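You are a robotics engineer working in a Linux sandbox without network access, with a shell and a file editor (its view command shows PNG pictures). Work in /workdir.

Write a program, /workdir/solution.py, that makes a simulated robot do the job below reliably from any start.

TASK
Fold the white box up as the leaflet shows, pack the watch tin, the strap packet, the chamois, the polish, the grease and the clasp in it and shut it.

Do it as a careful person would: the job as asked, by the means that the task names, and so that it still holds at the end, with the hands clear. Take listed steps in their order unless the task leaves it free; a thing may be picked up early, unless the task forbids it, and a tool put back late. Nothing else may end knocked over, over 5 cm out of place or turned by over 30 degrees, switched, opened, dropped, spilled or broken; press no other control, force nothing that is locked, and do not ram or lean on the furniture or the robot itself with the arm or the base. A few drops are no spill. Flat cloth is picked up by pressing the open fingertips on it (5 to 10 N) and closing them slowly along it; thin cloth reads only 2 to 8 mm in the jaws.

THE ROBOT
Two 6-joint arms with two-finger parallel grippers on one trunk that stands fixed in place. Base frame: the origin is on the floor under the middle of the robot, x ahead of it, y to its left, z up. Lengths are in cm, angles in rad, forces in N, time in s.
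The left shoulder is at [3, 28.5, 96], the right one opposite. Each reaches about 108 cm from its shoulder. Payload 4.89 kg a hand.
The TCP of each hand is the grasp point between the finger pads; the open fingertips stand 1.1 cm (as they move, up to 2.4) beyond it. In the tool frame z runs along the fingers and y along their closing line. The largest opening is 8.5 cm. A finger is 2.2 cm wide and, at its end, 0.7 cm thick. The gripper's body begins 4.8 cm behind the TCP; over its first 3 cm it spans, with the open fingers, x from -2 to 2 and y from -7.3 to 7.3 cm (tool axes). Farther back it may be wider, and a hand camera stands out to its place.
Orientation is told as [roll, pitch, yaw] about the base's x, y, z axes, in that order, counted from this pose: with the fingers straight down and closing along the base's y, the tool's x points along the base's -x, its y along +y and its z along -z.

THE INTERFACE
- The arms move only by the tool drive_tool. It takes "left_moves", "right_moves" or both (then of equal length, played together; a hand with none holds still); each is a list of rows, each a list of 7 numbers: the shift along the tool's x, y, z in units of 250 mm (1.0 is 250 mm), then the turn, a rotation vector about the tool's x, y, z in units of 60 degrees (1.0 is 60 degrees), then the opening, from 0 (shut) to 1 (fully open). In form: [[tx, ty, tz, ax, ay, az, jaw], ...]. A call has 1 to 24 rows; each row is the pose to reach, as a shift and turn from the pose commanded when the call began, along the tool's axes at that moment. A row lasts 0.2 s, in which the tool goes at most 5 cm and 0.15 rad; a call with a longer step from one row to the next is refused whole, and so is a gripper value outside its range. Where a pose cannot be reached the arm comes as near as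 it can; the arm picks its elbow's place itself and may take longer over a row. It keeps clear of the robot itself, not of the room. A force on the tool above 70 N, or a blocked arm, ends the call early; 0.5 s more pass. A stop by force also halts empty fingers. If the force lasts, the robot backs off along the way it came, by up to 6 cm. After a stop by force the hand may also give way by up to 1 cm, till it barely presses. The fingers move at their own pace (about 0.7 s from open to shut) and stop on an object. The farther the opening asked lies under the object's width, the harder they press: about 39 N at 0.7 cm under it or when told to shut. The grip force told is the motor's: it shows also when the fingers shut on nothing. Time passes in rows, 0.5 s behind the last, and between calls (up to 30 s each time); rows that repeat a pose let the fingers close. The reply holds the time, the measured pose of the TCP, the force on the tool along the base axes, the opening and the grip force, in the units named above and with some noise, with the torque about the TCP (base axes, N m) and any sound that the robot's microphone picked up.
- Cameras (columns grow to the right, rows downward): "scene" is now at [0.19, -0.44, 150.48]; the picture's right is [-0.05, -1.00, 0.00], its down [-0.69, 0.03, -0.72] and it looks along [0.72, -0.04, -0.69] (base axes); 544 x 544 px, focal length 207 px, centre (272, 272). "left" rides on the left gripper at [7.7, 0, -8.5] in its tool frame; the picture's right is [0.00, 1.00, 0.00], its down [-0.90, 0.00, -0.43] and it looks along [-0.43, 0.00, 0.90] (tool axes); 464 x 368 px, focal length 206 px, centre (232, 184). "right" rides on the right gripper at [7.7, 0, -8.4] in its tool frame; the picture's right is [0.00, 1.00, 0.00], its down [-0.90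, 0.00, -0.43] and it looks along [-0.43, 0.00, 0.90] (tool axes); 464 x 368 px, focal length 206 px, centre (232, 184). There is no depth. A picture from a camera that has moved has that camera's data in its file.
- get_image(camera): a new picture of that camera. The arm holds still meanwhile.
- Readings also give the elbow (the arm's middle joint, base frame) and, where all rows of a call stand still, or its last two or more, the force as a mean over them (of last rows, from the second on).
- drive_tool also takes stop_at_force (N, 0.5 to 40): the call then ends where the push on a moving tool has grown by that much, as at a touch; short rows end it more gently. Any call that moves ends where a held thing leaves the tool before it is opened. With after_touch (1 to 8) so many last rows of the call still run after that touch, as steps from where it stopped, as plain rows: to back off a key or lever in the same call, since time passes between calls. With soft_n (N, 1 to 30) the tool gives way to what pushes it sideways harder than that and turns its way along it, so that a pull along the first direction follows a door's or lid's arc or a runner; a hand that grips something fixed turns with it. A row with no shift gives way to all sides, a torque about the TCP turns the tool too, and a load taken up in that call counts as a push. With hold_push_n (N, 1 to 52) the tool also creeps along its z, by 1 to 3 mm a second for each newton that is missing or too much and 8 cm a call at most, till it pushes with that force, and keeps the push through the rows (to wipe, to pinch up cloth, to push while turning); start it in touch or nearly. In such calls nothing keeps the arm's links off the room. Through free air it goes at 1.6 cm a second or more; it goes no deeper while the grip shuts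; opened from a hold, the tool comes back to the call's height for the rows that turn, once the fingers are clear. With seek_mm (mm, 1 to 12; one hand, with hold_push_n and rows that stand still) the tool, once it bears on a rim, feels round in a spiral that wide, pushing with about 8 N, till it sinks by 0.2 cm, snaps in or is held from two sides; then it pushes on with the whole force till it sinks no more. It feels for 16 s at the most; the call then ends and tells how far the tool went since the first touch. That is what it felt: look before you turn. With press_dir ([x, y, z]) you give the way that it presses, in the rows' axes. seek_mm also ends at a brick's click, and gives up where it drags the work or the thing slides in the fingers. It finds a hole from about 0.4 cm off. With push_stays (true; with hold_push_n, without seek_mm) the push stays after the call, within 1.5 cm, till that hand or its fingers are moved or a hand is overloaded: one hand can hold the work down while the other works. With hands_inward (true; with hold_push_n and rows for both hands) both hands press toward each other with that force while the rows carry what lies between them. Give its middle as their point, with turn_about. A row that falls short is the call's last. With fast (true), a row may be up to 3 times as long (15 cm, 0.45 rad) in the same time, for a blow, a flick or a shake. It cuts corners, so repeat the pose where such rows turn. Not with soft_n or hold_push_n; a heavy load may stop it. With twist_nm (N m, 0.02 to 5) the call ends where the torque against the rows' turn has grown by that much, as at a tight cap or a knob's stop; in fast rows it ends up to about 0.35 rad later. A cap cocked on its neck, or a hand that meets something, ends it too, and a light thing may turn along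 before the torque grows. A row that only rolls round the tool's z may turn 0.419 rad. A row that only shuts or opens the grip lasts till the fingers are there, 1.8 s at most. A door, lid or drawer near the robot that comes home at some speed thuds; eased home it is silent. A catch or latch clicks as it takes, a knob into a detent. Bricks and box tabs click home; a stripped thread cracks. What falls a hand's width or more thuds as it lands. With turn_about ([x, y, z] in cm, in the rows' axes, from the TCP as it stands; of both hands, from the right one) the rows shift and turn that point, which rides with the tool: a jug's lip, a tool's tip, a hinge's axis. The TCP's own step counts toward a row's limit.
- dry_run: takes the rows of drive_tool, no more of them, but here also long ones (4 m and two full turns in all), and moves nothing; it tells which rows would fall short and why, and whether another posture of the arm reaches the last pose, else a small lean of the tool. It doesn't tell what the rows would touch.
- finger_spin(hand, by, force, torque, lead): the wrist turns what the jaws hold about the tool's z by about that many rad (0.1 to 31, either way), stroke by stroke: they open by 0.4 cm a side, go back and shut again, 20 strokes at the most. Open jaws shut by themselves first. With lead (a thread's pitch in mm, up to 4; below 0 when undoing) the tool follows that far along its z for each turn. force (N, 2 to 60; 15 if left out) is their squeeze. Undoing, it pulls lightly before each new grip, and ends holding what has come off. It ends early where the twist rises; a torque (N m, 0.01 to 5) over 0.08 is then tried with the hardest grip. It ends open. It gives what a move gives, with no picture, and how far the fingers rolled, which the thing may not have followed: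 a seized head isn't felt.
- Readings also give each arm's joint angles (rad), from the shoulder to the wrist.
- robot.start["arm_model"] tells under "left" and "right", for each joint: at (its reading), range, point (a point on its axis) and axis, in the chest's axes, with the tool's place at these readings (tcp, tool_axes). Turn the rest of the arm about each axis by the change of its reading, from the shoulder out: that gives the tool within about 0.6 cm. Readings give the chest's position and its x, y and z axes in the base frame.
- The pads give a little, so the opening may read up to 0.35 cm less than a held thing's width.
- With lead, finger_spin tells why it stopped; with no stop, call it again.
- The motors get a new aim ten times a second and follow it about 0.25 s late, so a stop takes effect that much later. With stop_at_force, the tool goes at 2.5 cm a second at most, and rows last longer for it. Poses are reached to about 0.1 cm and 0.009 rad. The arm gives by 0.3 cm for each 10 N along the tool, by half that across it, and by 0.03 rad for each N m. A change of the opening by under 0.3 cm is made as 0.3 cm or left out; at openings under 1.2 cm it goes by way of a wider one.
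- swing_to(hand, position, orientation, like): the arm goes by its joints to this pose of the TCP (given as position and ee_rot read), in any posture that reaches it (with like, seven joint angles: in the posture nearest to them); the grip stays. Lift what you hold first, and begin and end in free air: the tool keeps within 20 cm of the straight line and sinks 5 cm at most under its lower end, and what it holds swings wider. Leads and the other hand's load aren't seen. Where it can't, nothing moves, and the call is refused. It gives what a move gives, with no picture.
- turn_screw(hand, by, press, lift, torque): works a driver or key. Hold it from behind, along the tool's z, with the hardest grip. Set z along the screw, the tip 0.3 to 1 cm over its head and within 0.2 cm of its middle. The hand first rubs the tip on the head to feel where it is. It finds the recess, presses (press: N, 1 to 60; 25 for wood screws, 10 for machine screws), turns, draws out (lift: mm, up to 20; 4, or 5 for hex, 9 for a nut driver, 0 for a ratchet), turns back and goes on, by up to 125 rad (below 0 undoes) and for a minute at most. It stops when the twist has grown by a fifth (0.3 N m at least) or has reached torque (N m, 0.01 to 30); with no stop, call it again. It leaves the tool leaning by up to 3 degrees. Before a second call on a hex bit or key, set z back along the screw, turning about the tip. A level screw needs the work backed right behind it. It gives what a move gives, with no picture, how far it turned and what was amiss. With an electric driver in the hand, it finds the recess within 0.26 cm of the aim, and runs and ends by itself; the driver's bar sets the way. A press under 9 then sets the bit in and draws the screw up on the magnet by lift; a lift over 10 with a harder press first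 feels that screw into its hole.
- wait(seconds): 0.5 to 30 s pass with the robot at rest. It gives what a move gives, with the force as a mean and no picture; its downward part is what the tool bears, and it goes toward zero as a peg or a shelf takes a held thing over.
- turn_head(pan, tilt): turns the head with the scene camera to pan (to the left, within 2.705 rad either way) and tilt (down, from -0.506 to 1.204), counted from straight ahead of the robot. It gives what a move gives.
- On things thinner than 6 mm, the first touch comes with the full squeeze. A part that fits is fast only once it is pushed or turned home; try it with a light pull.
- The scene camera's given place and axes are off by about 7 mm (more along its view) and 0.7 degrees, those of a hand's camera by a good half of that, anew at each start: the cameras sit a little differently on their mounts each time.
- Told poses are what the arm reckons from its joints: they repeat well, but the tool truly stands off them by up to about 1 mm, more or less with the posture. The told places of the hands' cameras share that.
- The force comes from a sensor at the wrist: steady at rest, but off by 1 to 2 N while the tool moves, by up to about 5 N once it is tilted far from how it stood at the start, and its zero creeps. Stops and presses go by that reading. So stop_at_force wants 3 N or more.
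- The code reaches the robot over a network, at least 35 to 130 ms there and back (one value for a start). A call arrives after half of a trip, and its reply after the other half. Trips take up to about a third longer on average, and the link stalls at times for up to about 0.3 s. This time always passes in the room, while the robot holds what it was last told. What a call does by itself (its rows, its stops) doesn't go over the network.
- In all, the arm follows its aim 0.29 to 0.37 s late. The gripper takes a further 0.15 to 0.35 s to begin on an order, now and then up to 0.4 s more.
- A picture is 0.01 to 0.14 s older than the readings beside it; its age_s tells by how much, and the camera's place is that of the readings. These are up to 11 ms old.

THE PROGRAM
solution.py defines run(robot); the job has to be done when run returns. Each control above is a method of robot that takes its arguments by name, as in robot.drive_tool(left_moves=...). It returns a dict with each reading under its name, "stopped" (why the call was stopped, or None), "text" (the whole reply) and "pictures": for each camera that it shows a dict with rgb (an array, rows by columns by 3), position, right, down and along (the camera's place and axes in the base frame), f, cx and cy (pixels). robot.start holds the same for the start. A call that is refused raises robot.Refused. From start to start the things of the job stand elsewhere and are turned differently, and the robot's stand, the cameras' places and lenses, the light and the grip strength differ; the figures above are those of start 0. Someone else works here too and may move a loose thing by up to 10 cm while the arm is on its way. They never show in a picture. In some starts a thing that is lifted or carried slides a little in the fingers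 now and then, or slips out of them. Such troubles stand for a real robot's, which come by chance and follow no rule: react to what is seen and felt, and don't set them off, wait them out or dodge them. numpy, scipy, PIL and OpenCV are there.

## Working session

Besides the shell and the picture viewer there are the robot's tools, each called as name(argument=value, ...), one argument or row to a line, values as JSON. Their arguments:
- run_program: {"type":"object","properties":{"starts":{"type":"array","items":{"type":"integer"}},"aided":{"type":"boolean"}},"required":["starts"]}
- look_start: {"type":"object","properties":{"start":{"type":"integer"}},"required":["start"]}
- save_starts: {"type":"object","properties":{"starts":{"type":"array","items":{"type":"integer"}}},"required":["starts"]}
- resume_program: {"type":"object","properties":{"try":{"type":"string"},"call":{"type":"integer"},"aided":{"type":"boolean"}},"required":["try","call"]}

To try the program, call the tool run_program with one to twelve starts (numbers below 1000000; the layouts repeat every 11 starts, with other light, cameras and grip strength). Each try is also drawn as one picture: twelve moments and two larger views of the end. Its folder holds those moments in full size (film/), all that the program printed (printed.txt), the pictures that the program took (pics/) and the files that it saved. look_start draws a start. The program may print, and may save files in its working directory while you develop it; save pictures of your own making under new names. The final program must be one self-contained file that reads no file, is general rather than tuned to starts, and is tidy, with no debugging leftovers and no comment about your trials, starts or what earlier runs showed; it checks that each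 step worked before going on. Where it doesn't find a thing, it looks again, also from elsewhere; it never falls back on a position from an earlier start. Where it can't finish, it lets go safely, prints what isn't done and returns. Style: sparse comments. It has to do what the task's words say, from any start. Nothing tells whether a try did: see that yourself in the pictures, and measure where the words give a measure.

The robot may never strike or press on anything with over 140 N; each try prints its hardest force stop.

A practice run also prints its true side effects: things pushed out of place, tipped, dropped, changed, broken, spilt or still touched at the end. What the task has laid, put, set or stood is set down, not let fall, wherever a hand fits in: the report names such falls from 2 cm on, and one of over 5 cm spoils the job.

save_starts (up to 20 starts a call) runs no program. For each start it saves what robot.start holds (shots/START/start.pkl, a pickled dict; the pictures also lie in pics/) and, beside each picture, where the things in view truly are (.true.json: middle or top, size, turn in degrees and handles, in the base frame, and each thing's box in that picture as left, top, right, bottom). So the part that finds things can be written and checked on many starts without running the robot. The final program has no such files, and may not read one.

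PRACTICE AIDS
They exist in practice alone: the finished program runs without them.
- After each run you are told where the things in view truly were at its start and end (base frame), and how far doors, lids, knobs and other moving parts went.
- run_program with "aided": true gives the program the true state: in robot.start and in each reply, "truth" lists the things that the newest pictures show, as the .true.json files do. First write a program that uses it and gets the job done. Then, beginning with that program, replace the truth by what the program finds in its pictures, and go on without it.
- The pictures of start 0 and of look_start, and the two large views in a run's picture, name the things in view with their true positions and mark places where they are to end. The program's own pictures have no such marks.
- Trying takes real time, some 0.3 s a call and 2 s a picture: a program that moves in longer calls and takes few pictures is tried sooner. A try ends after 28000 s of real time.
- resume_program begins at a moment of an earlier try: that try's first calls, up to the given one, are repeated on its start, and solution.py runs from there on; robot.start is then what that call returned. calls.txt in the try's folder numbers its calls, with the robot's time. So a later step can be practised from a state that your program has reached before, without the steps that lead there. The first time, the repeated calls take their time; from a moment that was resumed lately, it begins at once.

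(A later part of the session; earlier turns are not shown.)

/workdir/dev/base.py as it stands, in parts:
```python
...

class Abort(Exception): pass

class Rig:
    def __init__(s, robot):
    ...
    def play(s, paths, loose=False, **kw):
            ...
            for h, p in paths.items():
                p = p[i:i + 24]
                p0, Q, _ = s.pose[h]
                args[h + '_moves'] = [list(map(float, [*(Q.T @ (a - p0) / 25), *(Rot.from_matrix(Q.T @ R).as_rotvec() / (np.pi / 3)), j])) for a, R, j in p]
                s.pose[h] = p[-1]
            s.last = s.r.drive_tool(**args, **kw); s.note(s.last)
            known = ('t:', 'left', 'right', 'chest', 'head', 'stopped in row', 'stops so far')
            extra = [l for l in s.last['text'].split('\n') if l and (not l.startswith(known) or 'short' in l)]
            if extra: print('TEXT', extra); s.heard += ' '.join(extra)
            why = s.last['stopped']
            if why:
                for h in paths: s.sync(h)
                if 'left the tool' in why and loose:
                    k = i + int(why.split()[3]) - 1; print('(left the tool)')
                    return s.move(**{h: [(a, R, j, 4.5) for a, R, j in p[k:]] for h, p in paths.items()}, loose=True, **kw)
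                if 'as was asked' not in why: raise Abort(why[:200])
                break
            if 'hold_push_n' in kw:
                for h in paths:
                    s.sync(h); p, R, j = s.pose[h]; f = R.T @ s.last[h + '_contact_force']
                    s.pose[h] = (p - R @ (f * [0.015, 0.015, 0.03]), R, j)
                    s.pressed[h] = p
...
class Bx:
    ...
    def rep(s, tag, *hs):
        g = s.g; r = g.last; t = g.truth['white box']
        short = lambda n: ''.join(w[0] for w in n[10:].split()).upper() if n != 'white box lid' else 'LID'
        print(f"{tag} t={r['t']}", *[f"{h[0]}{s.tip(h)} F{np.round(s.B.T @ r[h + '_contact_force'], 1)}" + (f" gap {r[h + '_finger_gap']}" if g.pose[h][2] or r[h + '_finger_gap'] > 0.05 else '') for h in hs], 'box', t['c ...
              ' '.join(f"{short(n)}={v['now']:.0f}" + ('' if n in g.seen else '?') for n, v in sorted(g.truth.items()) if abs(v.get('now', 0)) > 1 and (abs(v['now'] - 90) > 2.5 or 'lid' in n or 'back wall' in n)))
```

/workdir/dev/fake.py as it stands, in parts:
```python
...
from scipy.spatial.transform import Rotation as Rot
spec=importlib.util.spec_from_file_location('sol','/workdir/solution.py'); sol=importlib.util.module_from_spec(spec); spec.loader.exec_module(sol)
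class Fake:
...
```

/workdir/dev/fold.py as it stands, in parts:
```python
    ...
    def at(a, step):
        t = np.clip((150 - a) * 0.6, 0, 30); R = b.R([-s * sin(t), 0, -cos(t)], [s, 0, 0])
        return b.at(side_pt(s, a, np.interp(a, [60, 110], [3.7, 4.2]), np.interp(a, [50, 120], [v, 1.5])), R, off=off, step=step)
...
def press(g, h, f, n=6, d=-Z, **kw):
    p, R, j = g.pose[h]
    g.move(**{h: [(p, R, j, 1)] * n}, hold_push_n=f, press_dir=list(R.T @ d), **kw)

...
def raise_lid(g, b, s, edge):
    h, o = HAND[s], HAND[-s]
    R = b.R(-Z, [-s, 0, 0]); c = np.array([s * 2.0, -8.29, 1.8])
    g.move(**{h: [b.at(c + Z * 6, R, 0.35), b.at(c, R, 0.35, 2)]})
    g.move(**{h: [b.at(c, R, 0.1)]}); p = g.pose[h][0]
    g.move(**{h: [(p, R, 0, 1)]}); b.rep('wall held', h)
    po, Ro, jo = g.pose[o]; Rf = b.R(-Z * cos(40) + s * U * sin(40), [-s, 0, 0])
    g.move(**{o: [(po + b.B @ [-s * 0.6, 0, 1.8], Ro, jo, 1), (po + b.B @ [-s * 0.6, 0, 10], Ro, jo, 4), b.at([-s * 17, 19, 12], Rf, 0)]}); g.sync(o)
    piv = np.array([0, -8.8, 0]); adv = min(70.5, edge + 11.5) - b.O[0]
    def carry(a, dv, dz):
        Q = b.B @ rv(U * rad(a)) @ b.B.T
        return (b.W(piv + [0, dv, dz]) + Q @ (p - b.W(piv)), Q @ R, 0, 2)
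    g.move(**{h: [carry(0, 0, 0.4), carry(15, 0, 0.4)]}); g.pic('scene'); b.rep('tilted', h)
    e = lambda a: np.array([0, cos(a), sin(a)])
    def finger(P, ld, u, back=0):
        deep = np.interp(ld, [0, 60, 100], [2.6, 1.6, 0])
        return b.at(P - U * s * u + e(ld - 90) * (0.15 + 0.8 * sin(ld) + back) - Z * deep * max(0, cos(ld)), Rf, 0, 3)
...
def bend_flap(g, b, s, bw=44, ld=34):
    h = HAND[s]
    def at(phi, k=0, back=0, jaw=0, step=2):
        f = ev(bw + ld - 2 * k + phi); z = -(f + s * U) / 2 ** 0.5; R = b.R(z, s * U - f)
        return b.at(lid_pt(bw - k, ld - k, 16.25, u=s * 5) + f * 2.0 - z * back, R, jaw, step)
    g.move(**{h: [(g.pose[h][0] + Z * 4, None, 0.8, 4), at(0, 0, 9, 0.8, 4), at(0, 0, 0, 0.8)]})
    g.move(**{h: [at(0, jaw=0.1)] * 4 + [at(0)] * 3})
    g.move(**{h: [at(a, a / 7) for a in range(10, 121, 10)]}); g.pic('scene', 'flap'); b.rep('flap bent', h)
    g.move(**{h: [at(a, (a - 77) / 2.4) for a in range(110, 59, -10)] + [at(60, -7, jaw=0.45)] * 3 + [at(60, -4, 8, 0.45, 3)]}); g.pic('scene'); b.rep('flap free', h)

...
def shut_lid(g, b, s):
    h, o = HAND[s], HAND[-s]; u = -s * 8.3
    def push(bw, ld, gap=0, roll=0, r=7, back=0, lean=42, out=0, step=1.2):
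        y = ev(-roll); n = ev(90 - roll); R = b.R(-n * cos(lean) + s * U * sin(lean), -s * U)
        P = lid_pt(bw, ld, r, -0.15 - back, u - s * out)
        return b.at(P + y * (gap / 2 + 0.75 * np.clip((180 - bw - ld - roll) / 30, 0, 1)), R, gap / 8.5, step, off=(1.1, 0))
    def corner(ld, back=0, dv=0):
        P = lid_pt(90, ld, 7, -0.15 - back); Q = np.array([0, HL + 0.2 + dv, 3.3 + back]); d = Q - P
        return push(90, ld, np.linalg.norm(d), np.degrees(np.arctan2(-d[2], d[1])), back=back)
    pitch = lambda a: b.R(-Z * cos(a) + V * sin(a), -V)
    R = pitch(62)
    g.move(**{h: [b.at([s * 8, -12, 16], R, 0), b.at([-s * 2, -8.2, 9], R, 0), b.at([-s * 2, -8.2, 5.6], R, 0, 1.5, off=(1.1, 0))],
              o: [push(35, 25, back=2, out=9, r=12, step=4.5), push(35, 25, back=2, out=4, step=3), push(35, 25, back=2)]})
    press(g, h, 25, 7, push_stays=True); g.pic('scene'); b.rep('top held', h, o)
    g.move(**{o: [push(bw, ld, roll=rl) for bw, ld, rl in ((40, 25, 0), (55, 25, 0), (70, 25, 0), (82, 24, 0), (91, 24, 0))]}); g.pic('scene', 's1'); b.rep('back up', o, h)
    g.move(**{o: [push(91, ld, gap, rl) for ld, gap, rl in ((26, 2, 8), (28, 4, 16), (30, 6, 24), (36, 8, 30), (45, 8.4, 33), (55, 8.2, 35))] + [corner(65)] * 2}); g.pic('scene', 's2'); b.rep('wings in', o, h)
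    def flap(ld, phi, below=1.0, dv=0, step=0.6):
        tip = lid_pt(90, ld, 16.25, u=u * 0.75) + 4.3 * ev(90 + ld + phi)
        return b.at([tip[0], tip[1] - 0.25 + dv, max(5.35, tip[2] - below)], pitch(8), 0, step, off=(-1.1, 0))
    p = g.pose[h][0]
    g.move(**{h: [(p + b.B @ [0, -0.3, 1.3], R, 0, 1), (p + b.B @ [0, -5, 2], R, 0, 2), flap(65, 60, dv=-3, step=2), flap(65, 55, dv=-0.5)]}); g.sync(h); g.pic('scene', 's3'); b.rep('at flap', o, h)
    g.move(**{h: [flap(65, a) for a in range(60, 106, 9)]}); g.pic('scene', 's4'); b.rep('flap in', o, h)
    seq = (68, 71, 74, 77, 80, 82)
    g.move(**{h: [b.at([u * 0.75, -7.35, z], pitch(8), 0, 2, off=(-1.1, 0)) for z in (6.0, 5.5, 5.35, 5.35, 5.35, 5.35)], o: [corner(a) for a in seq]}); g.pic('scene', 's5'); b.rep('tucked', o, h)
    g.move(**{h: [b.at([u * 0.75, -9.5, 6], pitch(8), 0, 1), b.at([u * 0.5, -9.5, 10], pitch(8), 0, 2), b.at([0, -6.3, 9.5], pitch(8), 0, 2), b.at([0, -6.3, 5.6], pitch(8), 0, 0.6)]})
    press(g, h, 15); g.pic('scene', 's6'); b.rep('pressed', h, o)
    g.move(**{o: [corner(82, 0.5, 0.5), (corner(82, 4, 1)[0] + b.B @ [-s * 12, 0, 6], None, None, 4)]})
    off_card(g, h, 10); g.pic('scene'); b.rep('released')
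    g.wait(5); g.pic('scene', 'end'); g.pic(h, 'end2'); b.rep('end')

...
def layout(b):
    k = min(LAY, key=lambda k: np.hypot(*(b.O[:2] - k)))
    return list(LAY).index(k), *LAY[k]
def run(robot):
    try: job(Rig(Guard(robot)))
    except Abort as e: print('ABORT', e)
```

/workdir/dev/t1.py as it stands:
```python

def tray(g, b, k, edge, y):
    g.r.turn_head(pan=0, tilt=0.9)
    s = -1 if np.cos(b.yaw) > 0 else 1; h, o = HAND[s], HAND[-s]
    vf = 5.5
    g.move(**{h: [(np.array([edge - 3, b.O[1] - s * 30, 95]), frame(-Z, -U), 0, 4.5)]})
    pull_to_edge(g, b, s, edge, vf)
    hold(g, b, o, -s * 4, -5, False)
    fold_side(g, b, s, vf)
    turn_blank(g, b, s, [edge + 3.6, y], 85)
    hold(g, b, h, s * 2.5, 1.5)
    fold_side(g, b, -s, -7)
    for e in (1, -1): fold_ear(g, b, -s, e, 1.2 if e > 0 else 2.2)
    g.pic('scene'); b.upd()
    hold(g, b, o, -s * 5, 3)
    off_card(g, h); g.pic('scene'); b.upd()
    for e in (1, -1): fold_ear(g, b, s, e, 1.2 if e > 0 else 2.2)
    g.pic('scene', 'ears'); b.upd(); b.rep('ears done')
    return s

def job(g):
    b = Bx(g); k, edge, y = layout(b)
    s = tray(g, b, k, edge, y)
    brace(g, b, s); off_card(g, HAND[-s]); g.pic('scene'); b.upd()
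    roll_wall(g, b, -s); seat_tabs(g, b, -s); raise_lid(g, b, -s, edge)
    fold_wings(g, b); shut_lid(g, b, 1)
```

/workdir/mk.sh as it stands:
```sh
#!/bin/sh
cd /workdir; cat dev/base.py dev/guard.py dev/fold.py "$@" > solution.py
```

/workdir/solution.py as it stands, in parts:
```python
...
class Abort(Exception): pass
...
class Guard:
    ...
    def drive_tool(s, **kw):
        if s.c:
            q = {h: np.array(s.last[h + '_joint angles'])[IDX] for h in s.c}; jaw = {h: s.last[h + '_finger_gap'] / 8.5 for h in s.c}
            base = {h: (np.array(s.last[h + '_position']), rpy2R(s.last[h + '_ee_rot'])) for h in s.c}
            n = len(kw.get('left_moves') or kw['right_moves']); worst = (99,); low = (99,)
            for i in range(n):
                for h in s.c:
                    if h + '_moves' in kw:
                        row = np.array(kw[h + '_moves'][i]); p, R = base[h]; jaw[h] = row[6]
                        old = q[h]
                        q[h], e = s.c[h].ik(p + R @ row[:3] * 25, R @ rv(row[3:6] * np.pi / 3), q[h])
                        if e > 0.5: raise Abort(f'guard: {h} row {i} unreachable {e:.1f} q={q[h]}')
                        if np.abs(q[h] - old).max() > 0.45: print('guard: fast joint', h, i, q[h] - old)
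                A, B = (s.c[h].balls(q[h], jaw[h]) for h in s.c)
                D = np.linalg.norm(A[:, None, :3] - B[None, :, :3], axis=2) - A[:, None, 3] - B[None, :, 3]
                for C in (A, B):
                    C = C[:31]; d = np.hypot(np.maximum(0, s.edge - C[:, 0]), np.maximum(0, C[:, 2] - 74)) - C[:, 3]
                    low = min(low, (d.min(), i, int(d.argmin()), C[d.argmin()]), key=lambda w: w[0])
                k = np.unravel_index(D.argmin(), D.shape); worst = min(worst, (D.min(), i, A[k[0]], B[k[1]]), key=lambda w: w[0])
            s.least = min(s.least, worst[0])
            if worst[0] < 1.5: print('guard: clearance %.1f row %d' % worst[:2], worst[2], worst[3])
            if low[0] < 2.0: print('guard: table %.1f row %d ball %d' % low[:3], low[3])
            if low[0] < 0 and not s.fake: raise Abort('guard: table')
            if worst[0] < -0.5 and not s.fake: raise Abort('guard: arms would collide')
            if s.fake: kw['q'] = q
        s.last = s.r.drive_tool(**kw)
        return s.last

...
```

View /workdir/tmp/m.png

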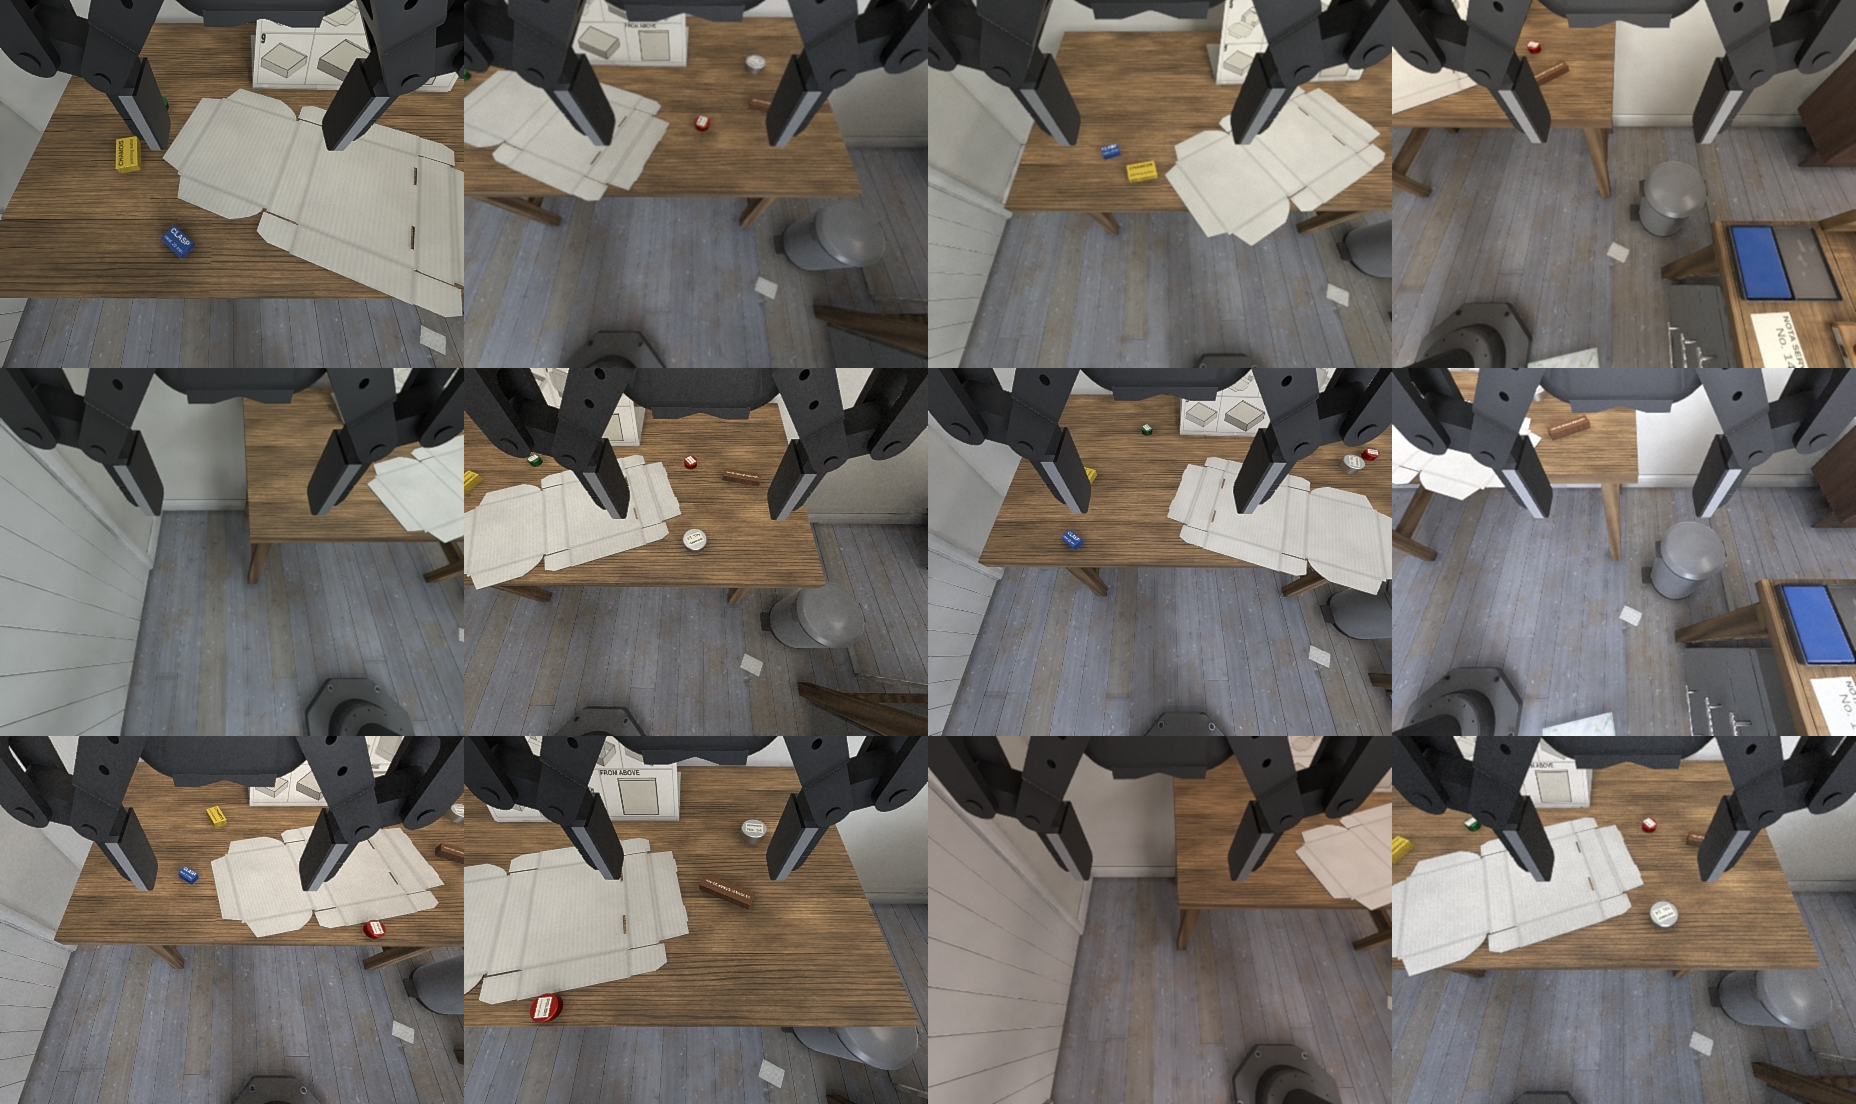

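```bash
cd /workdir; python3 - <<'E'
s=open('dev/fold.py').read()
s=s.replace("adv = min(70.5, edge + 11.5) - b.O[0]","adv = max(70, edge + 10) - b.O[0]")
s=s.replace("b.at([0, -6.3, 5.6], pitch(8), 0, 0.6)]})\n    press(g, h, 15); g.pic","b.at([0, -6.3, 4.85], pitch(8), 0, 0.6)]})\n    g.pic")
open('dev/fold.py','w').write(s)
s=open('dev/t1.py').read()
s=s.replace("g.r.edge = edge","g.r.edge = edge; y = 0").replace("k, edge, y = layout(b)\n","k, edge, y = layout(b); g.r.edge = edge; y = 0\n")
open('dev/t1.py','w').write(s)
E
cat dev/t1.py | tail -7; ./mk.sh dev/t1.py; python3 dev/fake.py 1 9 2 5 10 7| grep -A1 "^==\|guard\|ABORT\|Error\|^t " | cut -c1-100
```

```text
def job(g):
    b = Bx(g); k, edge, y = layout(b); g.r.edge = edge; y = 0
    s = tray(g, b, k, edge, y)
    brace(g, b, s); off_card(g, HAND[-s]); g.pic('scene'); b.upd()
    roll_wall(g, b, -s); seat_tabs(g, b, -s); raise_lid(g, b, -s, edge)
    fold_wings(g, b); shut_lid(g, b, 1)
== start 1
pulled t=9.7 r[-0.85  0.74  0.5 ] F[0. 0. 0.] box [79.3, -3.1, 74.1] -17.0  
--
t 300.2 calls 108
== start 9
pulled t=8.9 l[0.3 1.1 0.5] F[0. 0. 0.] box [79.4, -11.5, 74.1] 161.0  
--
ABORT guard: right row 3 unreachable 8.2 q=[-0.01  1.31  0.03  0.97  0.79 -1.58]
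t 193.4 calls 76
== start 2
pulled t=9.7 r[-0.5  1.3  0.5] F[0. 0. 0.] box [82.4, -6.3, 74.1] 31.0  
--
guard: clearance 0.9 row 8 [ 44.43 -18.33 107.67   4.  ] [ 39.36 -20.15 117.52   6.3 ]
guard: clearance 0.6 row 13 [ 68.26  -8.68 101.5    4.2 ] [ 72.44 -16.61 101.52   4.2 ]
side top t=23.0 l[-7.11  1.5   0.88] F[0. 0. 0.] box [82.4, -6.3, 74.1] 31.0  
guard: clearance 0.6 row 0 [ 68.05  -8.8  102.35   4.2 ] [ 72.44 -16.61 101.52   4.2 ]
side free t=26.5 box [82.4, -6.3, 74.1] 31.0  
guard: clearance 1.2 row 11 [ 66.74 -15.66  95.41   3.  ] [ 72.44 -16.61 101.52   4.2 ]
pinch t=31.3 l[-10.32   4.     2.06] F[0. 0. 0.] box [82.4, -6.3, 74.1] 31.0  
--
ABORT guard: left row 3 unreachable 8.0 q=[-0.01  1.31  0.03  0.97  0.79 -1.58]
t 194.8 calls 76
== start 5
pulled t=8.3 r[-0.45  0.89  0.5 ] F[0. 0. 0.] box [78.4, 0.1, 74.1] -14.0  
--
ABORT guard: left row 3 unreachable 8.4 q=[-0.01  1.31  0.03  0.97  0.79 -1.58]
t 192.2 calls 76
== start 10
pulled t=8.7 r[-0.55  0.83  0.5 ] F[0. 0. 0.] box [75.4, -19.4, 74.1] -17.0  
--
t 300.0 calls 108
== start 7
pulled t=10.7 r[-0.64  1.23  0.5 ] F[0. 0. 0.] box [80.0, -16.5, 74.1] 20.0  
--
guard: clearance 1.1 row 12 [ 64.23 -17.52 101.5    4.2 ] [ 66.79 -26.69 101.37   4.2 ]
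side top t=23.6 l[-7.11  1.5   0.88] F[0. 0. 0.] box [80.0, -16.5, 74.1] 20.0  
guard: clearance 1.2 row 0 [ 64.   -17.6  102.35   4.2 ] [ 66.79 -26.69 101.37   4.2 ]
side free t=27.1 box [80.0, -16.5, 74.1] 20.0  
guard: clearance 1.2 row 11 [ 61.4  -24.08  95.41   3.  ] [ 66.79 -26.69 101.37   4.2 ]
pinch t=31.9 l[-10.32   4.     2.06] F[0. 0. 0.] box [80.0, -16.5, 74.1] 20.0  
--
t 302.6 calls 108
```

```bash
cd /workdir; sed -i 's/adv = max(70, edge + 10)/adv = max(70, edge + 9.2)/' dev/fold.py; ./mk.sh dev/t1.py; python3 dev/fake.py 5 | tail -5 | cut -c1-140; python3 - <<'E'
import re
src=open('/workdir/solution.py').read()
src=src.replace("if e > 0.5: raise Abort(f'guard: {h} row {i} unreachable {e:.1f} q={q[h]}')","if e > 0.5 or q[h][2] < 0.25: print(f'guard: {h} row {i} reach {e:.1f} elbow {q[h][2]:.2f}')")
open('/workdir/solution.py','w').write(src)
E
python3 dev/fake.py 5 | sed -n '/seated/,$p' | cut -c1-60
```

```text
tucked t=287.1 l[-7.48  5.56  5.37] F[0. 0. 0.] gap 7.63 r[-6.23 -8.44  5.2 ] F[0. 0. 0.] box [78.4, 0.1, 74.1] -14.0  
pressed t=291.0 r[ 0.   -6.3   4.85] F[0. 0. 0.] l[-7.48  5.56  5.37] F[0. 0. 0.] gap 7.63 box [78.4, 0.1, 74.1] -14.0  
released t=294.0 box [78.4, 0.1, 74.1] -14.0  
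end t=299.0 box [78.4, 0.1, 74.1] -14.0  
t 299.0 calls 108
seated t=156.1 box [78.4, 0.1, 74.1] -14.0  
wall held t=161.6 r[ 2.   -8.29  1.83] F[0. 0. 0.] box [78.4
tilted t=167.4 r[ 2.   -8.78  2.3 ] F[0. 0. 0.] box [78.4, 0
behind t=169.1 l[-12.3   20.9    4.17] F[0. 0. 0.] box [78.4
lid up t=174.0 r[ 2.   -2.69  2.23] F[0. 0. 0.] l[-11.3   15
relaxed t=177.4 r[ 2.   -8.29  1.83] F[0. 0. 0.] l[-11.5   2
top held t=184.7 r[-2.   -7.58  6.57] F[0. 0. 0.] box [78.4,
half t=187.4 l[-11.5    4.8   14.15] F[0. 0. 0.] r[-2.   -7.
pre-closed t=188.9 l[-11.5   -0.13   8.6 ] F[0. 0. 0.] r[-2.
lid free t=192.2 l[-20.  17.  15.] F[0. 0. 0.] box [78.4, 0.
guard: left row 3 reach 0.0 elbow 0.15
flap bent t=199.9 l[-5.   22.76 14.11] F[0. 0. 0.] box [78.4
flap free t=204.2 l[-10.66   6.65  24.21] F[0. 0. 0.] gap 3.
done t=205.3 box [78.4, 0.1, 74.1] -14.0  
wings held t=212.5 l[-11.6   13.77  11.31] F[0. 0. 0.] r[11.
wing bent t=216.0 l[-9.11 12.   11.69] F[0. 0. 0.] r[11.6  1
wing 130 t=225.3 l[-8.29 12.73 11.26] F[0. 0. 0.] gap 2.6 r[
wing flat t=227.4 l[-7.19 13.61 11.07] F[0. 0. 0.] r[11.6  1
wing bent t=230.9 l[-7.19 13.61 11.07] F[0. 0. 0.] r[ 9.11 1
wing 130 t=240.2 l[-7.19 13.61 11.07] F[0. 0. 0.] r[ 8.29 12
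wing flat t=245.3 l[-7.19 13.61 11.07] F[0. 0. 0.] r[ 7.19 1
wing free t=248.6 box [78.4, 0.1, 74.1] -14.0  
wing free t=257.0 box [78.4, 0.1, 74.1] -14.0  
wings set t=262.1 l[-9.6  11.91 11.7 ] F[0. 0. 0.] r[ 9.6  1
wings done t=265.0 box [78.4, 0.1, 74.1] -14.0  
top held t=271.6 r[-2.   -7.68  6.57] F[0. 0. 0.] l[-7.48 18
back up t=274.9 l[-7.48  6.49 12.09] F[0. 0. 0.] r[-2.   -7.
wings in t=278.2 l[-7.48  6.04  6.27] F[0. 0. 0.] gap 8.03 r
at flap t=282.1 l[-7.48  6.04  6.27] F[0. 0. 0.] gap 8.03 r[
flap in t=285.2 l[-7.48  6.04  6.27] F[0. 0. 0.] gap 8.03 r[
tucked t=287.1 l[-7.48  5.56  5.37] F[0. 0. 0.] gap 7.63 r[-
pressed t=291.0 r[ 0.   -6.3   4.85] F[0. 0. 0.] l[-7.48  5.
released t=294.0 box [78.4, 0.1, 74.1] -14.0  
end t=299.0 box [78.4, 0.1, 74.1] -14.0  
t 299.0 calls 108
```

```bash
cd /workdir; python3 - <<'E'
s=open('dev/fold.py').read()
s=s.replace("at(0, 0, 9, 0.8, 4), at(0, 0, 0, 0.8)]","(at(0, 0, 4.5, 0.8)[0] + b.B @ [s * 4, 0, 0], at(0)[1], 0.8, 4), at(0, 0, 0, 0.8)]")
s=s.replace("    except Abort as e: print('ABORT', e)","    except Abort as e: print('ABORT', e); log('ABORT', e)")
open('dev/fold.py','w').write(s)
s=open('dev/base.py').read()
s=s.replace("class Abort(Exception): pass","class Abort(Exception): pass\ndef log(*a):\n    with open('log.txt', 'a') as f: print(*a, file=f)")
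s=s.replace("""        print(f"{tag} t=""","""        log(f"{tag} t=""").replace("print('TEXT', extra)","log('TEXT', extra)").replace("print('(left the tool)')","log('(left the tool)')")
open('dev/base.py','w').write(s)
E
./mk.sh dev/t1.py; python3 dev/fake.py 5 6 9 | cut -c1-140
```

```text
== start 5
t 298.8 calls 108
== start 6
t 300.0 calls 108
== start 9
t 300.0 calls 108
```

run_program(
  starts=[2,6,9],
  aided=true,
)

```text
start 2: the program ran to its end; ended at 21 s after 11 calls; force stops 0; side effects: post box is still touched; picture: runs/039_start2/film.png
truly, at the start (base frame, cm): white box middle [82.4, -6.3, 74.1], turned 31.0 degrees; watch tin middle [78.4, -31.2, 75.1], turned -5.0 degrees; white box inside top [82.3, -6.2, 74.3], turned 31.0 degrees; strap packet middle [79.3, -42.6, 74.9], turned -50.0 degrees; chamois middle [72.8, 32.1, 74.8], turned -79.0 degrees; polish middle [90.6, -36.3, 74.9], turned 71.0 degrees; grease middle [82.8, 50.7, 74.9], turned -53.0 degrees; clasp middle [78.2, 39.6, 74.8], turned -70.0 degrees; ink pad middle [33.5, -86.2, 76.8], turned 180.0 degrees; white box lid flap middle [66.3, 21.0, 74.1], turned to 0.0 degrees (shut 90.0, open 0.0); white box lid middle [71.4, 12.3, 74.1], turned to -0.0 degrees (shut 90.0, open 0.0); white box left lid wing middle [61.3, 6.7, 74.1], turned to 0.0 degrees (shut 90.0, open 0.0); rubber stamp middle [22.5, -92.0, 79.9], turned 180.0 degrees; white box right lid wing middle [81.2, 18.5, 74.1], turned to 0.0 degrees (shut 90.0, open 0.0)
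truly, at the end (base frame, cm): white box middle [75.4, -6.3, 74.1], turned 27.0 degrees; watch tin middle [78.4, -31.2, 75.1], turned -5.0 degrees; white box inside top [75.3, -6.1, 74.3], turned 27.0 degrees; chamois middle [72.8, 32.1, 74.8], turned -79.0 degrees; clasp middle [78.2, 39.6, 74.8], turned -70.0 degrees; white box front wall middle [80.4, -16.2, 74.2], turned to 0.0 degrees (shut 90.0, open 0.0); white box wall top middle [81.6, -18.6, 74.2], turned to -0.0 degrees (shut 90.0, open 0.0); white box right side middle [86.6, -0.7, 74.2], turned to 0.0 degrees (shut 90.0, open 0.0); white box right front ear middle [91.6, -10.7, 74.2], turned to 0.0 degrees (shut 90.0, open 0.0); white box inner wall middle [82.8, -21.0, 74.2], turned to -0.0 degrees (shut 90.0, open 0.0); white box left back ear middle [59.2, -2.1, 74.2], turned to 0.0 degrees (shut 90.0, open 0.0); white box left side middle [64.2, -11.9, 74.2], turned to 0.0 degrees (shut 90.0, open 0.0); white box back wall middle [70.4, 3.6, 74.1], turned to 0.0 degrees (shut 90.0, open 0.0); white box left front ear middle [69.2, -22.0, 74.2], turned to 0.0 degrees (shut 90.0, open 0.0); white box right back ear middle [81.7, 9.2, 74.2], turned to 0.0 degrees (shut 90.0, open 0.0); white box left lid wing middle [55.2, 8.1, 74.2], turned to -0.0 degrees (shut 90.0, open 0.0)
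truly, parts that move: white box lid flap turns from 90 (shut) to 0 (open) degrees: 0 at the start, 0 to 0 on the way, 0 at the end; white box lid turns from 90 (shut) to 0 (open) degrees: -0 at the start, -0 to -0 on the way, -0 at the end; white box left lid wing turns from 90 (shut) to 0 (open) degrees: 0 at the start, 0 to 0 on the way, -0 at the end; white box right lid wing turns from 90 (shut) to 0 (open) degrees: 0 at the start, 0 to 0 on the way, 0 at the end; white box back wall turns from 90 (shut) to 0 (open) degrees: -0 at the start, -0 to -0 on the way, 0 at the end; white box left back ear turns from 90 (shut) to 0 (open) degrees: 0 at the start, 0 to 0 on the way, 0 at the end; white box right back ear turns from 90 (shut) to 0 (open) degrees: 0 at the start, 0 to 0 on the way, 0 at the end; white box front wall turns from 90 (shut) to 0 (open) degrees: 0 at the start, 0 to 0 on the way, 0 at the end
ABORT SHORT ['left'] [array([-5.09,  0.81,  6.07])]

start 6: the program ran to its end; ended at 336 s after 179 calls; force stops 0; side effects: none; picture: runs/039_start6/film.png
truly, at the start (base frame, cm): white box middle [79.2, -5.7, 74.1], turned -6.0 degrees; watch tin middle [74.2, -40.2, 75.1], turned -82.0 degrees; white box inside top [79.2, -5.5, 74.3], turned -6.0 degrees; strap packet middle [96.9, -36.1, 74.9], turned -95.0 degrees; chamois middle [81.0, 47.2, 74.8], turned 127.0 degrees; polish middle [73.4, -31.4, 74.9], turned 178.0 degrees; grease middle [87.7, 30.2, 74.9], turned 180.0 degrees; clasp middle [69.9, 29.9, 74.8], turned -81.0 degrees; white box left front ear middle [65.5, -15.5, 74.1], turned to -0.0 degrees (shut 90.0, open 0.0); white box inner wall middle [77.4, -22.1, 74.1], turned to -0.0 degrees (shut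 90.0, open 0.0); white box wall top middle [77.7, -19.4, 74.1], turned to -0.0 degrees (shut 90.0, open 0.0); white box front wall middle [78.0, -16.7, 74.1], turned to -0.0 degrees (shut 90.0, open 0.0); white box left side middle [66.7, -4.3, 74.1], turned to 0.0 degrees (shut 90.0, open 0.0); white box left lid wing middle [70.0, 17.4, 74.1], turned to 0.0 degrees (shut 90.0, open 0.0); white box left back ear middle [67.9, 6.7, 74.1], turned to 0.0 degrees (shut 90.0, open 0.0); white box lid middle [81.5, 15.8, 74.1], turned to 0.0 degrees (shut 90.0, open 0.0)
truly, at the end (base frame, cm): white box middle [67.7, 0.4, 74.2], turned -90.0 degrees; watch tin middle [74.2, -40.2, 75.1], turned -82.0 degrees; white box inside top [67.9, 0.4, 74.3], turned -90.0 degrees; strap packet middle [96.9, -36.1, 74.9], turned -95.0 degrees; chamois middle [81.0, 47.2, 74.8], turned 127.0 degrees; polish middle [73.4, -31.4, 74.9], turned 178.0 degrees; grease middle [87.7, 30.2, 74.9], turned 180.0 degrees; clasp middle [68.2, 30.9, 74.8], turned -111.0 degrees; white box left back ear middle [76.6, 11.0, 77.7], turned to 77.5 degrees (shut 90.0, open 0.0); white box right front ear middle [59.0, -7.3, 76.9], turned to 82.6 degrees (shut 90.0, open 0.0); white box left front ear middle [59.0, 10.8, 77.9], turned to 83.3 degrees (shut 90.0, open 0.0); white box inner wall middle [53.3, 0.3, 76.3], turned to 39.0 degrees (shut 90.0, open 0.0); white box right side middle [67.7, -10.1, 76.5], turned to 81.7 degrees (shut 90.0, open 0.0); white box front wall middle [56.6, 0.3, 73.8], turned to -7.1 degrees (shut 90.0, open 0.0); white box left side middle [67.7, 12.5, 75.5], turned to 34.4 degrees (shut 90.0, open 0.0); white box wall top middle [54.0, 0.3, 73.8], turned to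 47.4 degrees (shut 90.0, open 0.0)
truly, parts that move: white box left front ear turns from 90 (shut) to 0 (open) degrees: -0 at the start, -45.5 to 155.2 on the way, 83.3 at the end; white box inner wall turns from 90 (shut) to 0 (open) degrees: -0 at the start, -0 to 84.4 on the way, 39 at the end; white box wall top turns from 90 (shut) to 0 (open) degrees: -0 at the start, -0 to 97.7 on the way, 47.4 at the end; white box front wall turns from 90 (shut) to 0 (open) degrees: -0 at the start, -30.9 to 90.6 on the way, -7.1 at the end; white box left side turns from 90 (shut) to 0 (open) degrees: 0 at the start, 0 to 152.6 on the way, 34.4 at the end; white box left lid wing turns from 90 (shut) to 0 (open) degrees: 0 at the start, -2.4 to 0 on the way, -0.3 at the end; white box left back ear turns from 90 (shut) to 0 (open) degrees: 0 at the start, -45.4 to 167.8 on the way, 77.5 at the end; white box lid turns from 90 (shut) to 0 (open) degrees: 0 at the start, 0 to 4.9 on the way, 1.1 at the end

start 9: the program ran to its end; ended at 194 s after 107 calls; force stops 0; side effects: post box inner is still touched; picture: runs/039_start9/film.png
truly, at the start (base frame, cm): white box middle [79.4, -11.5, 74.1], turned 161.0 degrees; watch tin middle [93.8, -41.9, 75.1], turned 161.0 degrees; white box inside top [79.4, -11.6, 74.3], turned 161.0 degrees; strap packet middle [78.9, -52.5, 74.9], turned 118.0 degrees; chamois middle [88.3, 31.0, 74.8], turned -20.0 degrees; polish middle [98.1, -49.2, 74.9], turned -106.0 degrees; grease middle [108.5, 15.1, 74.9], turned -146.0 degrees; clasp middle [69.7, 30.8, 74.8], turned -128.0 degrees; ink pad middle [33.5, -96.2, 76.8], turned 180.0 degrees; white box right front ear middle [71.3, 3.3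, 74.1], turned to -0.0 degrees (shut 90.0, open 0.0); white box right side middle [67.6, -7.4, 74.1], turned to 0.0 degrees (shut 90.0, open 0.0); rubber stamp middle [22.5, -102.0, 79.9], turned 180.0 degrees; white box right back ear middle [64.0, -17.8, 74.1], turned to 0.0 degrees (shut 90.0, open 0.0); white box wall top middle [84.0, 1.6, 74.1], turned to -0.0 degrees (shut 90.0, open 0.0)
truly, at the end (base frame, cm): white box middle [74.3, 0.0, 75.4], turned -88.0 degrees; watch tin middle [93.8, -41.9, 75.1], turned 161.0 degrees; white box inside top [74.4, 0.0, 75.6], turned -88.0 degrees; strap packet middle [78.9, -52.5, 74.9], turned 118.0 degrees; chamois middle [88.3, 31.0, 74.8], turned -20.0 degrees; polish middle [98.1, -49.2, 74.9], turned -106.0 degrees; grease middle [108.5, 15.1, 74.9], turned -146.0 degrees; clasp middle [69.7, 30.8, 74.8], turned -128.0 degrees; white box inner wall middle [62.6, -0.3, 74.8], turned to 60.6 degrees (shut 90.0, open 0.0); white box front wall middle [63.6, -0.3, 73.6], turned to -30.2 degrees (shut 90.0, open 0.0); white box left front ear middle [65.2, 7.5, 77.6], turned to 81.7 degrees (shut 90.0, open 0.0); white box wall top middle [61.5, -0.4, 72.6], turned to 97.1 degrees (shut 90.0, open 0.0); white box right back ear middle [83.4, -10.3, 79.6], turned to 74.6 degrees (shut 90.0, open 0.0); white box right front ear middle [65.7, -10.7, 78.9], turned to 82.5 degrees (shut 90.0, open 0.0); white box left side middle [73.8, 10.6, 77.6], turned to 81.2 degrees (shut 90.0, open 0.0); white box right side middle [74.5, -12.1, 77.0], turned to 33.5 degrees (shut 90.0, open 0.0)
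truly, parts that move: white box right front ear turns from 90 (shut) to 0 (open) degrees: -0 at the start, -47.9 to 154.9 on the way, 82.5 at the end; white box right side turns from 90 (shut) to 0 (open) degrees: 0 at the start, 0 to 153.4 on the way, 33.5 at the end; white box right back ear turns from 90 (shut) to 0 (open) degrees: 0 at the start, -47.8 to 171.4 on the way, 74.6 at the end; white box wall top turns from 90 (shut) to 0 (open) degrees: -0 at the start, -0 to 109.6 on the way, 97.1 at the end; white box lid flap turns from 90 (shut) to 0 (open) degrees: 0 at the start, 0 to 0 on the way, 0 at the end; white box right lid wing turns from 90 (shut) to 0 (open) degrees: 0 at the start, 0 to 0 on the way, 0 at the end; white box lid turns from 90 (shut) to 0 (open) degrees: -0 at the start, -0.1 to 0.6 on the way, 0.6 at the end; white box left lid wing turns from 90 (shut) to 0 (open) degrees: 0 at the start, 0 to 0.5 on the way, 0.5 at the end
ABORT guard: right row 9 unreachable 3.0 q=[ 0.01  1.68  0.03  1.39  0.87 -1.58]
```

```bash
cd /workdir; for k in 2 6 9; do echo == $k; head -32 runs/039_start$k/log.txt | sed 's/box \[/[/' | cut -c1-200 | head -$([ $k = 9 ] && echo 22 || echo 32); done; cat runs/039_start2/calls.txt | cut -c1-200 | tail -5
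```

```text
== 2
pulled t=11.1 r[-1.53  1.8   0.57] F[ 1.5 -1.   8.1] [76.4, -6.3, 74.1] 27.0  
pulled t=13.2 r[-1.7   1.94  0.55] F[ 1.3 -1.2  7.5] [75.4, -6.3, 74.1] 27.0  
held t=17.8 r[ 4.01 -4.95  0.5 ] F[-6.8 -4.7 25. ] [75.4, -6.3, 74.1] 27.0  
TEXT ['left hand out of reach, approached as far as the arm can: row 8 (row 8: the arm would meet the other arm; short by 2.4 cm and 0.052 rad)']
ABORT SHORT ['left'] [array([-5.09,  0.81,  6.07])]
== 6
pulled t=11.2 r[-2.18  0.48  0.5 ] F[ 3.3  0.4 10.1] [71.4, -5.5, 74.1] -11.0  
pulled t=13.4 r[-2.63  0.3   0.51] F[3.7 0.8 8.6] [69.4, -5.5, 74.1] -13.0  
held t=17.6 r[ 4.09 -4.84  0.47] F[-4.9 -8.1 24.2] [69.4, -5.4, 74.1] -13.0  
side top t=26.1 l[-7.38  1.5   2.02] F[-14.2   3.7  21.9] [69.7, -5.3, 74.1] -14.0  LBE=-45 LFE=-46 LS=153
side free t=30.4 [69.7, -5.3, 74.1] -14.0  LBE=-32 LFE=-32 LS=81
pinch t=36.1 l[-10.09   4.06   2.09] F[3.4 1.4 1.1] gap 0.32 [69.7, -5.3, 74.1] -14.0  LBE=-32 LFE=-32? LS=84
turned t=48.3 [63.2, 0.0, 74.2] -90.0  LBE=-32 LFE=-32 LS=80
held t=54.0 l[-2.43  1.56  0.47] F[-7.2 -3.4 24.1] [63.2, -0.1, 74.1] -90.0  LBE=-32 LFE=-32 LS=81
side top t=63.1 r[7.2  1.52 1.67] F[ 8.  -3.6 15.6] [63.3, -0.1, 74.1] -90.0  LBE=-32 LFE=-32 LS=81 RBE=-74 RFE=-74 RS=160
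side free t=68.3 [63.4, -0.2, 74.1] -90.0  LBE=-32 LFE=-32 LS=81 RBE=-36 RFE=-36 RS=82
ear top t=76.2 r[9.78 5.14 1.92] F[ 2.3 -2.1  0.3] gap 1.2 [63.4, -0.2, 74.1] -90.0  LBE=-32 LFE=-32 LS=81 RBE=169 RFE=-36?
ear top t=84.5 r[ 9.32 -5.27  1.83] F[ 3.2  0.2 -0.2] gap 2.28 [63.4, -0.2, 74.1] -90.0  LBE=-32 LFE=-32? LS=81 RFE=154
held t=92.1 r[4.99 3.04 0.44] F[ 8.  -6.8 26.2] [63.4, -0.3, 74.1] -90.0  LBE=-32 LFE=-32 LS=81 RFE=84 RS=79
ear top t=102.0 l[-9.74  5.25  1.98] F[-4.2  1.4  1.1] gap 1.25 [63.5, -0.2, 74.1] -90.0  LBE=168 LFE=-32 RFE=84 RS=79
(left the tool)
ear top t=111.0 l[-9.21 -5.19  1.98] F[-1.4  0.7 -0.5] gap 2.24 [63.5, -0.1, 74.1] -90.0  LFE=155 RFE=84 RS=79
ears done t=112.8 [63.5, -0.1, 74.1] -89.0  LFE=85 LS=78 RFE=84 RS=79
braced t=118.8 l[-6.86  4.51  0.33] F[ -2.9 -11.1  33.3] gap 7.28 [63.6, -0.1, 74.1] -90.0  LFE=85 RFE=84 RS=79
wall 90 t=128.0 r[ 9.5  -7.62  6.17] F[-1.3 -0.8 -1. ] gap 8.53 l[-6.84  4.64  0.26] F[-1.1 -6.3 32.6] gap 7.41 [63.9, -0.3, 74.1] -89.0  FW=80 IW=8 RFE=87 RS=79 WT=9
side in t=129.7 r[ 8.3  -7.59  6.18] F[ 1.1 -0.7 -0.9] gap 8.55 l[-6.84  4.65  0.26] F[-1.5 -5.  33.1] gap 7.41 [63.9, -0.2, 74.1] -89.0  FW=83 IW=6 WT=7
roll 30 t=131.6 r[ 7.54 -6.57  6.22] F[ 2.4 -3.3 -1. ] gap 8.55 l[-6.83  4.68  0.26] F[-3.2 -4.9 34.3] gap 7.41 [64.0, -0.2, 74.1] -89.0  IW=11 WT=13
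roll 60 t=133.6 r[ 6.65 -5.56  5.6 ] F[ 3.  -1.8  1.6] gap 8.68 l[-6.85  4.71  0.28] F[-2.9 -5.2 34.4] gap 7.32 [64.0, -0.2, 74.1] -89.0  IW=13 WT=42
roll 90 t=135.6 r[ 6.21 -3.97  4.56] F[ 4.5 -3.2  3.1] gap 8.6 l[-6.85  4.71  0.29] F[-3.3 -4.5 34. ] gap 7.32 [64.0, -0.2, 74.1] -89.0  IW=18 WT=67
turned t=140.6 r[ 1.5  -8.18  4.04] F[ 0.4 -1.   3.5] gap 8.55 [64.0, -0.2, 74.1] -89.0  IW=15 WT=76
(left the tool)
roll 120 t=145.0 r[ 1.5  -6.86  3.46] F[ 0.6 -3.   7.6] gap 4.12 [64.0, -0.2, 74.1] -89.0  IW=36 WT=77
(left the tool)
roll 150 t=148.3 r[ 1.55 -7.45  2.46] F[0.4 0.8 3.7] gap 2.76 [64.0, -0.2, 74.1] -89.0  IW=44 WT=97
(left the tool)
roll 160 t=151.2 r[ 1.53 -7.7   2.37] F[0.4 1.1 3.1] gap 2.24 [64.0, -0.2, 74.1] -89.0  IW=54 WT=97
(left the tool)
roll 170 t=153.5 r[ 1.55 -7.94  2.26] F[-0.2  3.2  2.5] gap 1.92 [64.0, -0.2, 74.1] -89.0  IW=62 WT=97
== 9
pulled t=10.3 l[0.94 1.19 0.48] F[-2.1 -1.7  7.9] [76.2, -11.6, 74.1] 163.0  
pulled t=12.1 l[1.16 1.34 0.46] F[-2.2 -2.1  6.5] [75.6, -11.6, 74.1] 163.0  
held t=16.3 l[-4.15 -4.9   0.43] F[ 7.3 -8.1 25.1] [75.6, -11.7, 74.1] 163.0  
side top t=25.2 r[7.36 1.44 2.01] F[12.7  4.  21.1] [75.8, -12.0, 74.1] 164.0  RBE=-48 RFE=-48 RS=153
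side free t=29.7 [75.8, -12.0, 74.1] 164.0  RBE=-33 RFE=-33 RS=82
pinch t=35.2 r[10.06  3.95  2.07] F[-4.3 -0.6  0.3] gap 0.32 [75.7, -12.0, 74.1] 164.0  RBE=-33 RFE=-33? RS=84
turned t=46.6 [67.3, 0.0, 74.2] -90.0  RBE=-33 RFE=-33 RS=81
held t=52.3 r[2.39 1.59 0.5 ] F[ 6.7 -5.7 25.4] [67.3, 0.1, 74.1] -90.0  RBE=-34 RFE=-33 RS=81
side top t=61.0 l[-7.28  1.5   1.64] F[-8.9 -4.  18.4] [67.4, 0.1, 74.1] -90.0  LBE=-71 LFE=-71 LS=160 RBE=-34 RFE=-33 RS=81
side free t=65.5 [67.4, 0.1, 74.1] -90.0  LBE=-35 LFE=-35 LS=81 RBE=-34 RFE=-33 RS=81
ear top t=73.4 l[-9.76  5.19  1.95] F[-2.5  1.  -1.3] gap 1.28 [67.4, 0.2, 74.1] -90.0  LBE=167 LFE=-35? RBE=-34 RFE=-33 RS=81
ear top t=81.8 l[-9.29 -5.26  1.87] F[-3.8 -0.8 -2.5] gap 2.24 [67.4, 0.2, 74.1] -90.0  LFE=155 RBE=-34 RFE=-33? RS=81
held t=89.4 l[-4.98  2.99  0.41] F[-10.   -7.8  25.4] [67.5, 0.2, 74.1] -90.0  LFE=85 LS=78 RBE=-34 RFE=-33 RS=81
ear top t=99.4 r[9.76 5.21 1.88] F[ 3.3  0.3 -0.3] gap 1.0 [67.6, 0.1, 74.1] -90.0  LFE=85 LS=78 RBE=171 RFE=-33
ear top t=107.8 r[ 9.23 -5.28  1.93] F[ 2.1 -0.5 -2.1] gap 2.2 [67.6, 0.0, 74.1] -90.0  LFE=85 LS=78 RFE=155
ears done t=109.7 [67.6, 0.0, 74.1] -90.0  LFE=85 LS=78 RFE=85 RS=77
braced t=115.0 r[6.89 4.5  0.42] F[  4.1 -12.3  35. ] gap 7.28 [67.7, 0.0, 74.1] -90.0  LFE=85 LS=78 RFE=85
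wall 90 t=125.2 l[-9.51 -7.66  6.28] F[-1.8 -1.4  2.8] gap 8.52 r[6.84 4.64 0.34] F[ 2.4 -5.6 33.7] gap 7.36 [68.0, 0.1, 74.1] -91.0  FW=80 IW=8 LFE=87 LS=78 RFE=86? WT=9
side in t=126.8 l[-8.32 -7.63  6.21] F[-4.  -1.9  1.3] gap 8.56 r[6.84 4.65 0.34] F[ 2.4 -5.5 33.5] gap 7.36 [68.0, 0.1, 74.1] -91.0  FW=83 IW=6 RFE=86? WT=7
roll 30 t=128.6 l[-7.54 -6.57  6.32] F[-4.5 -3.9  1.9] gap 8.52 r[6.84 4.65 0.34] F[ 2.8 -5.7 33.2] gap 7.36 [68.0, 0.1, 74.1] -91.0  IW=11 RFE=86? WT=13
roll 60 t=130.6 l[-6.6  -5.52  5.64] F[-5.4 -2.8  4.1] gap 8.68 r[6.84 4.66 0.34] F[ 2.6 -6.2 33. ] gap 7.36 [68.0, 0.1, 74.1] -91.0  IW=13 RFE=86? WT=42
roll 90 t=132.5 l[-6.21 -3.94  4.61] F[-4.9 -4.1  3.6] gap 8.64 r[6.84 4.67 0.33] F[ 2.9 -5.5 33.1] gap 7.4 [68.0, 0.1, 74.1] -91.0  IW=17 RFE=86? WT=66
7 13.3 s get_image
8 14.3 s drive_tool
9 16.1 s drive_tool
10 17.8 s drive_tool
11 21.1 s drive_tool
```

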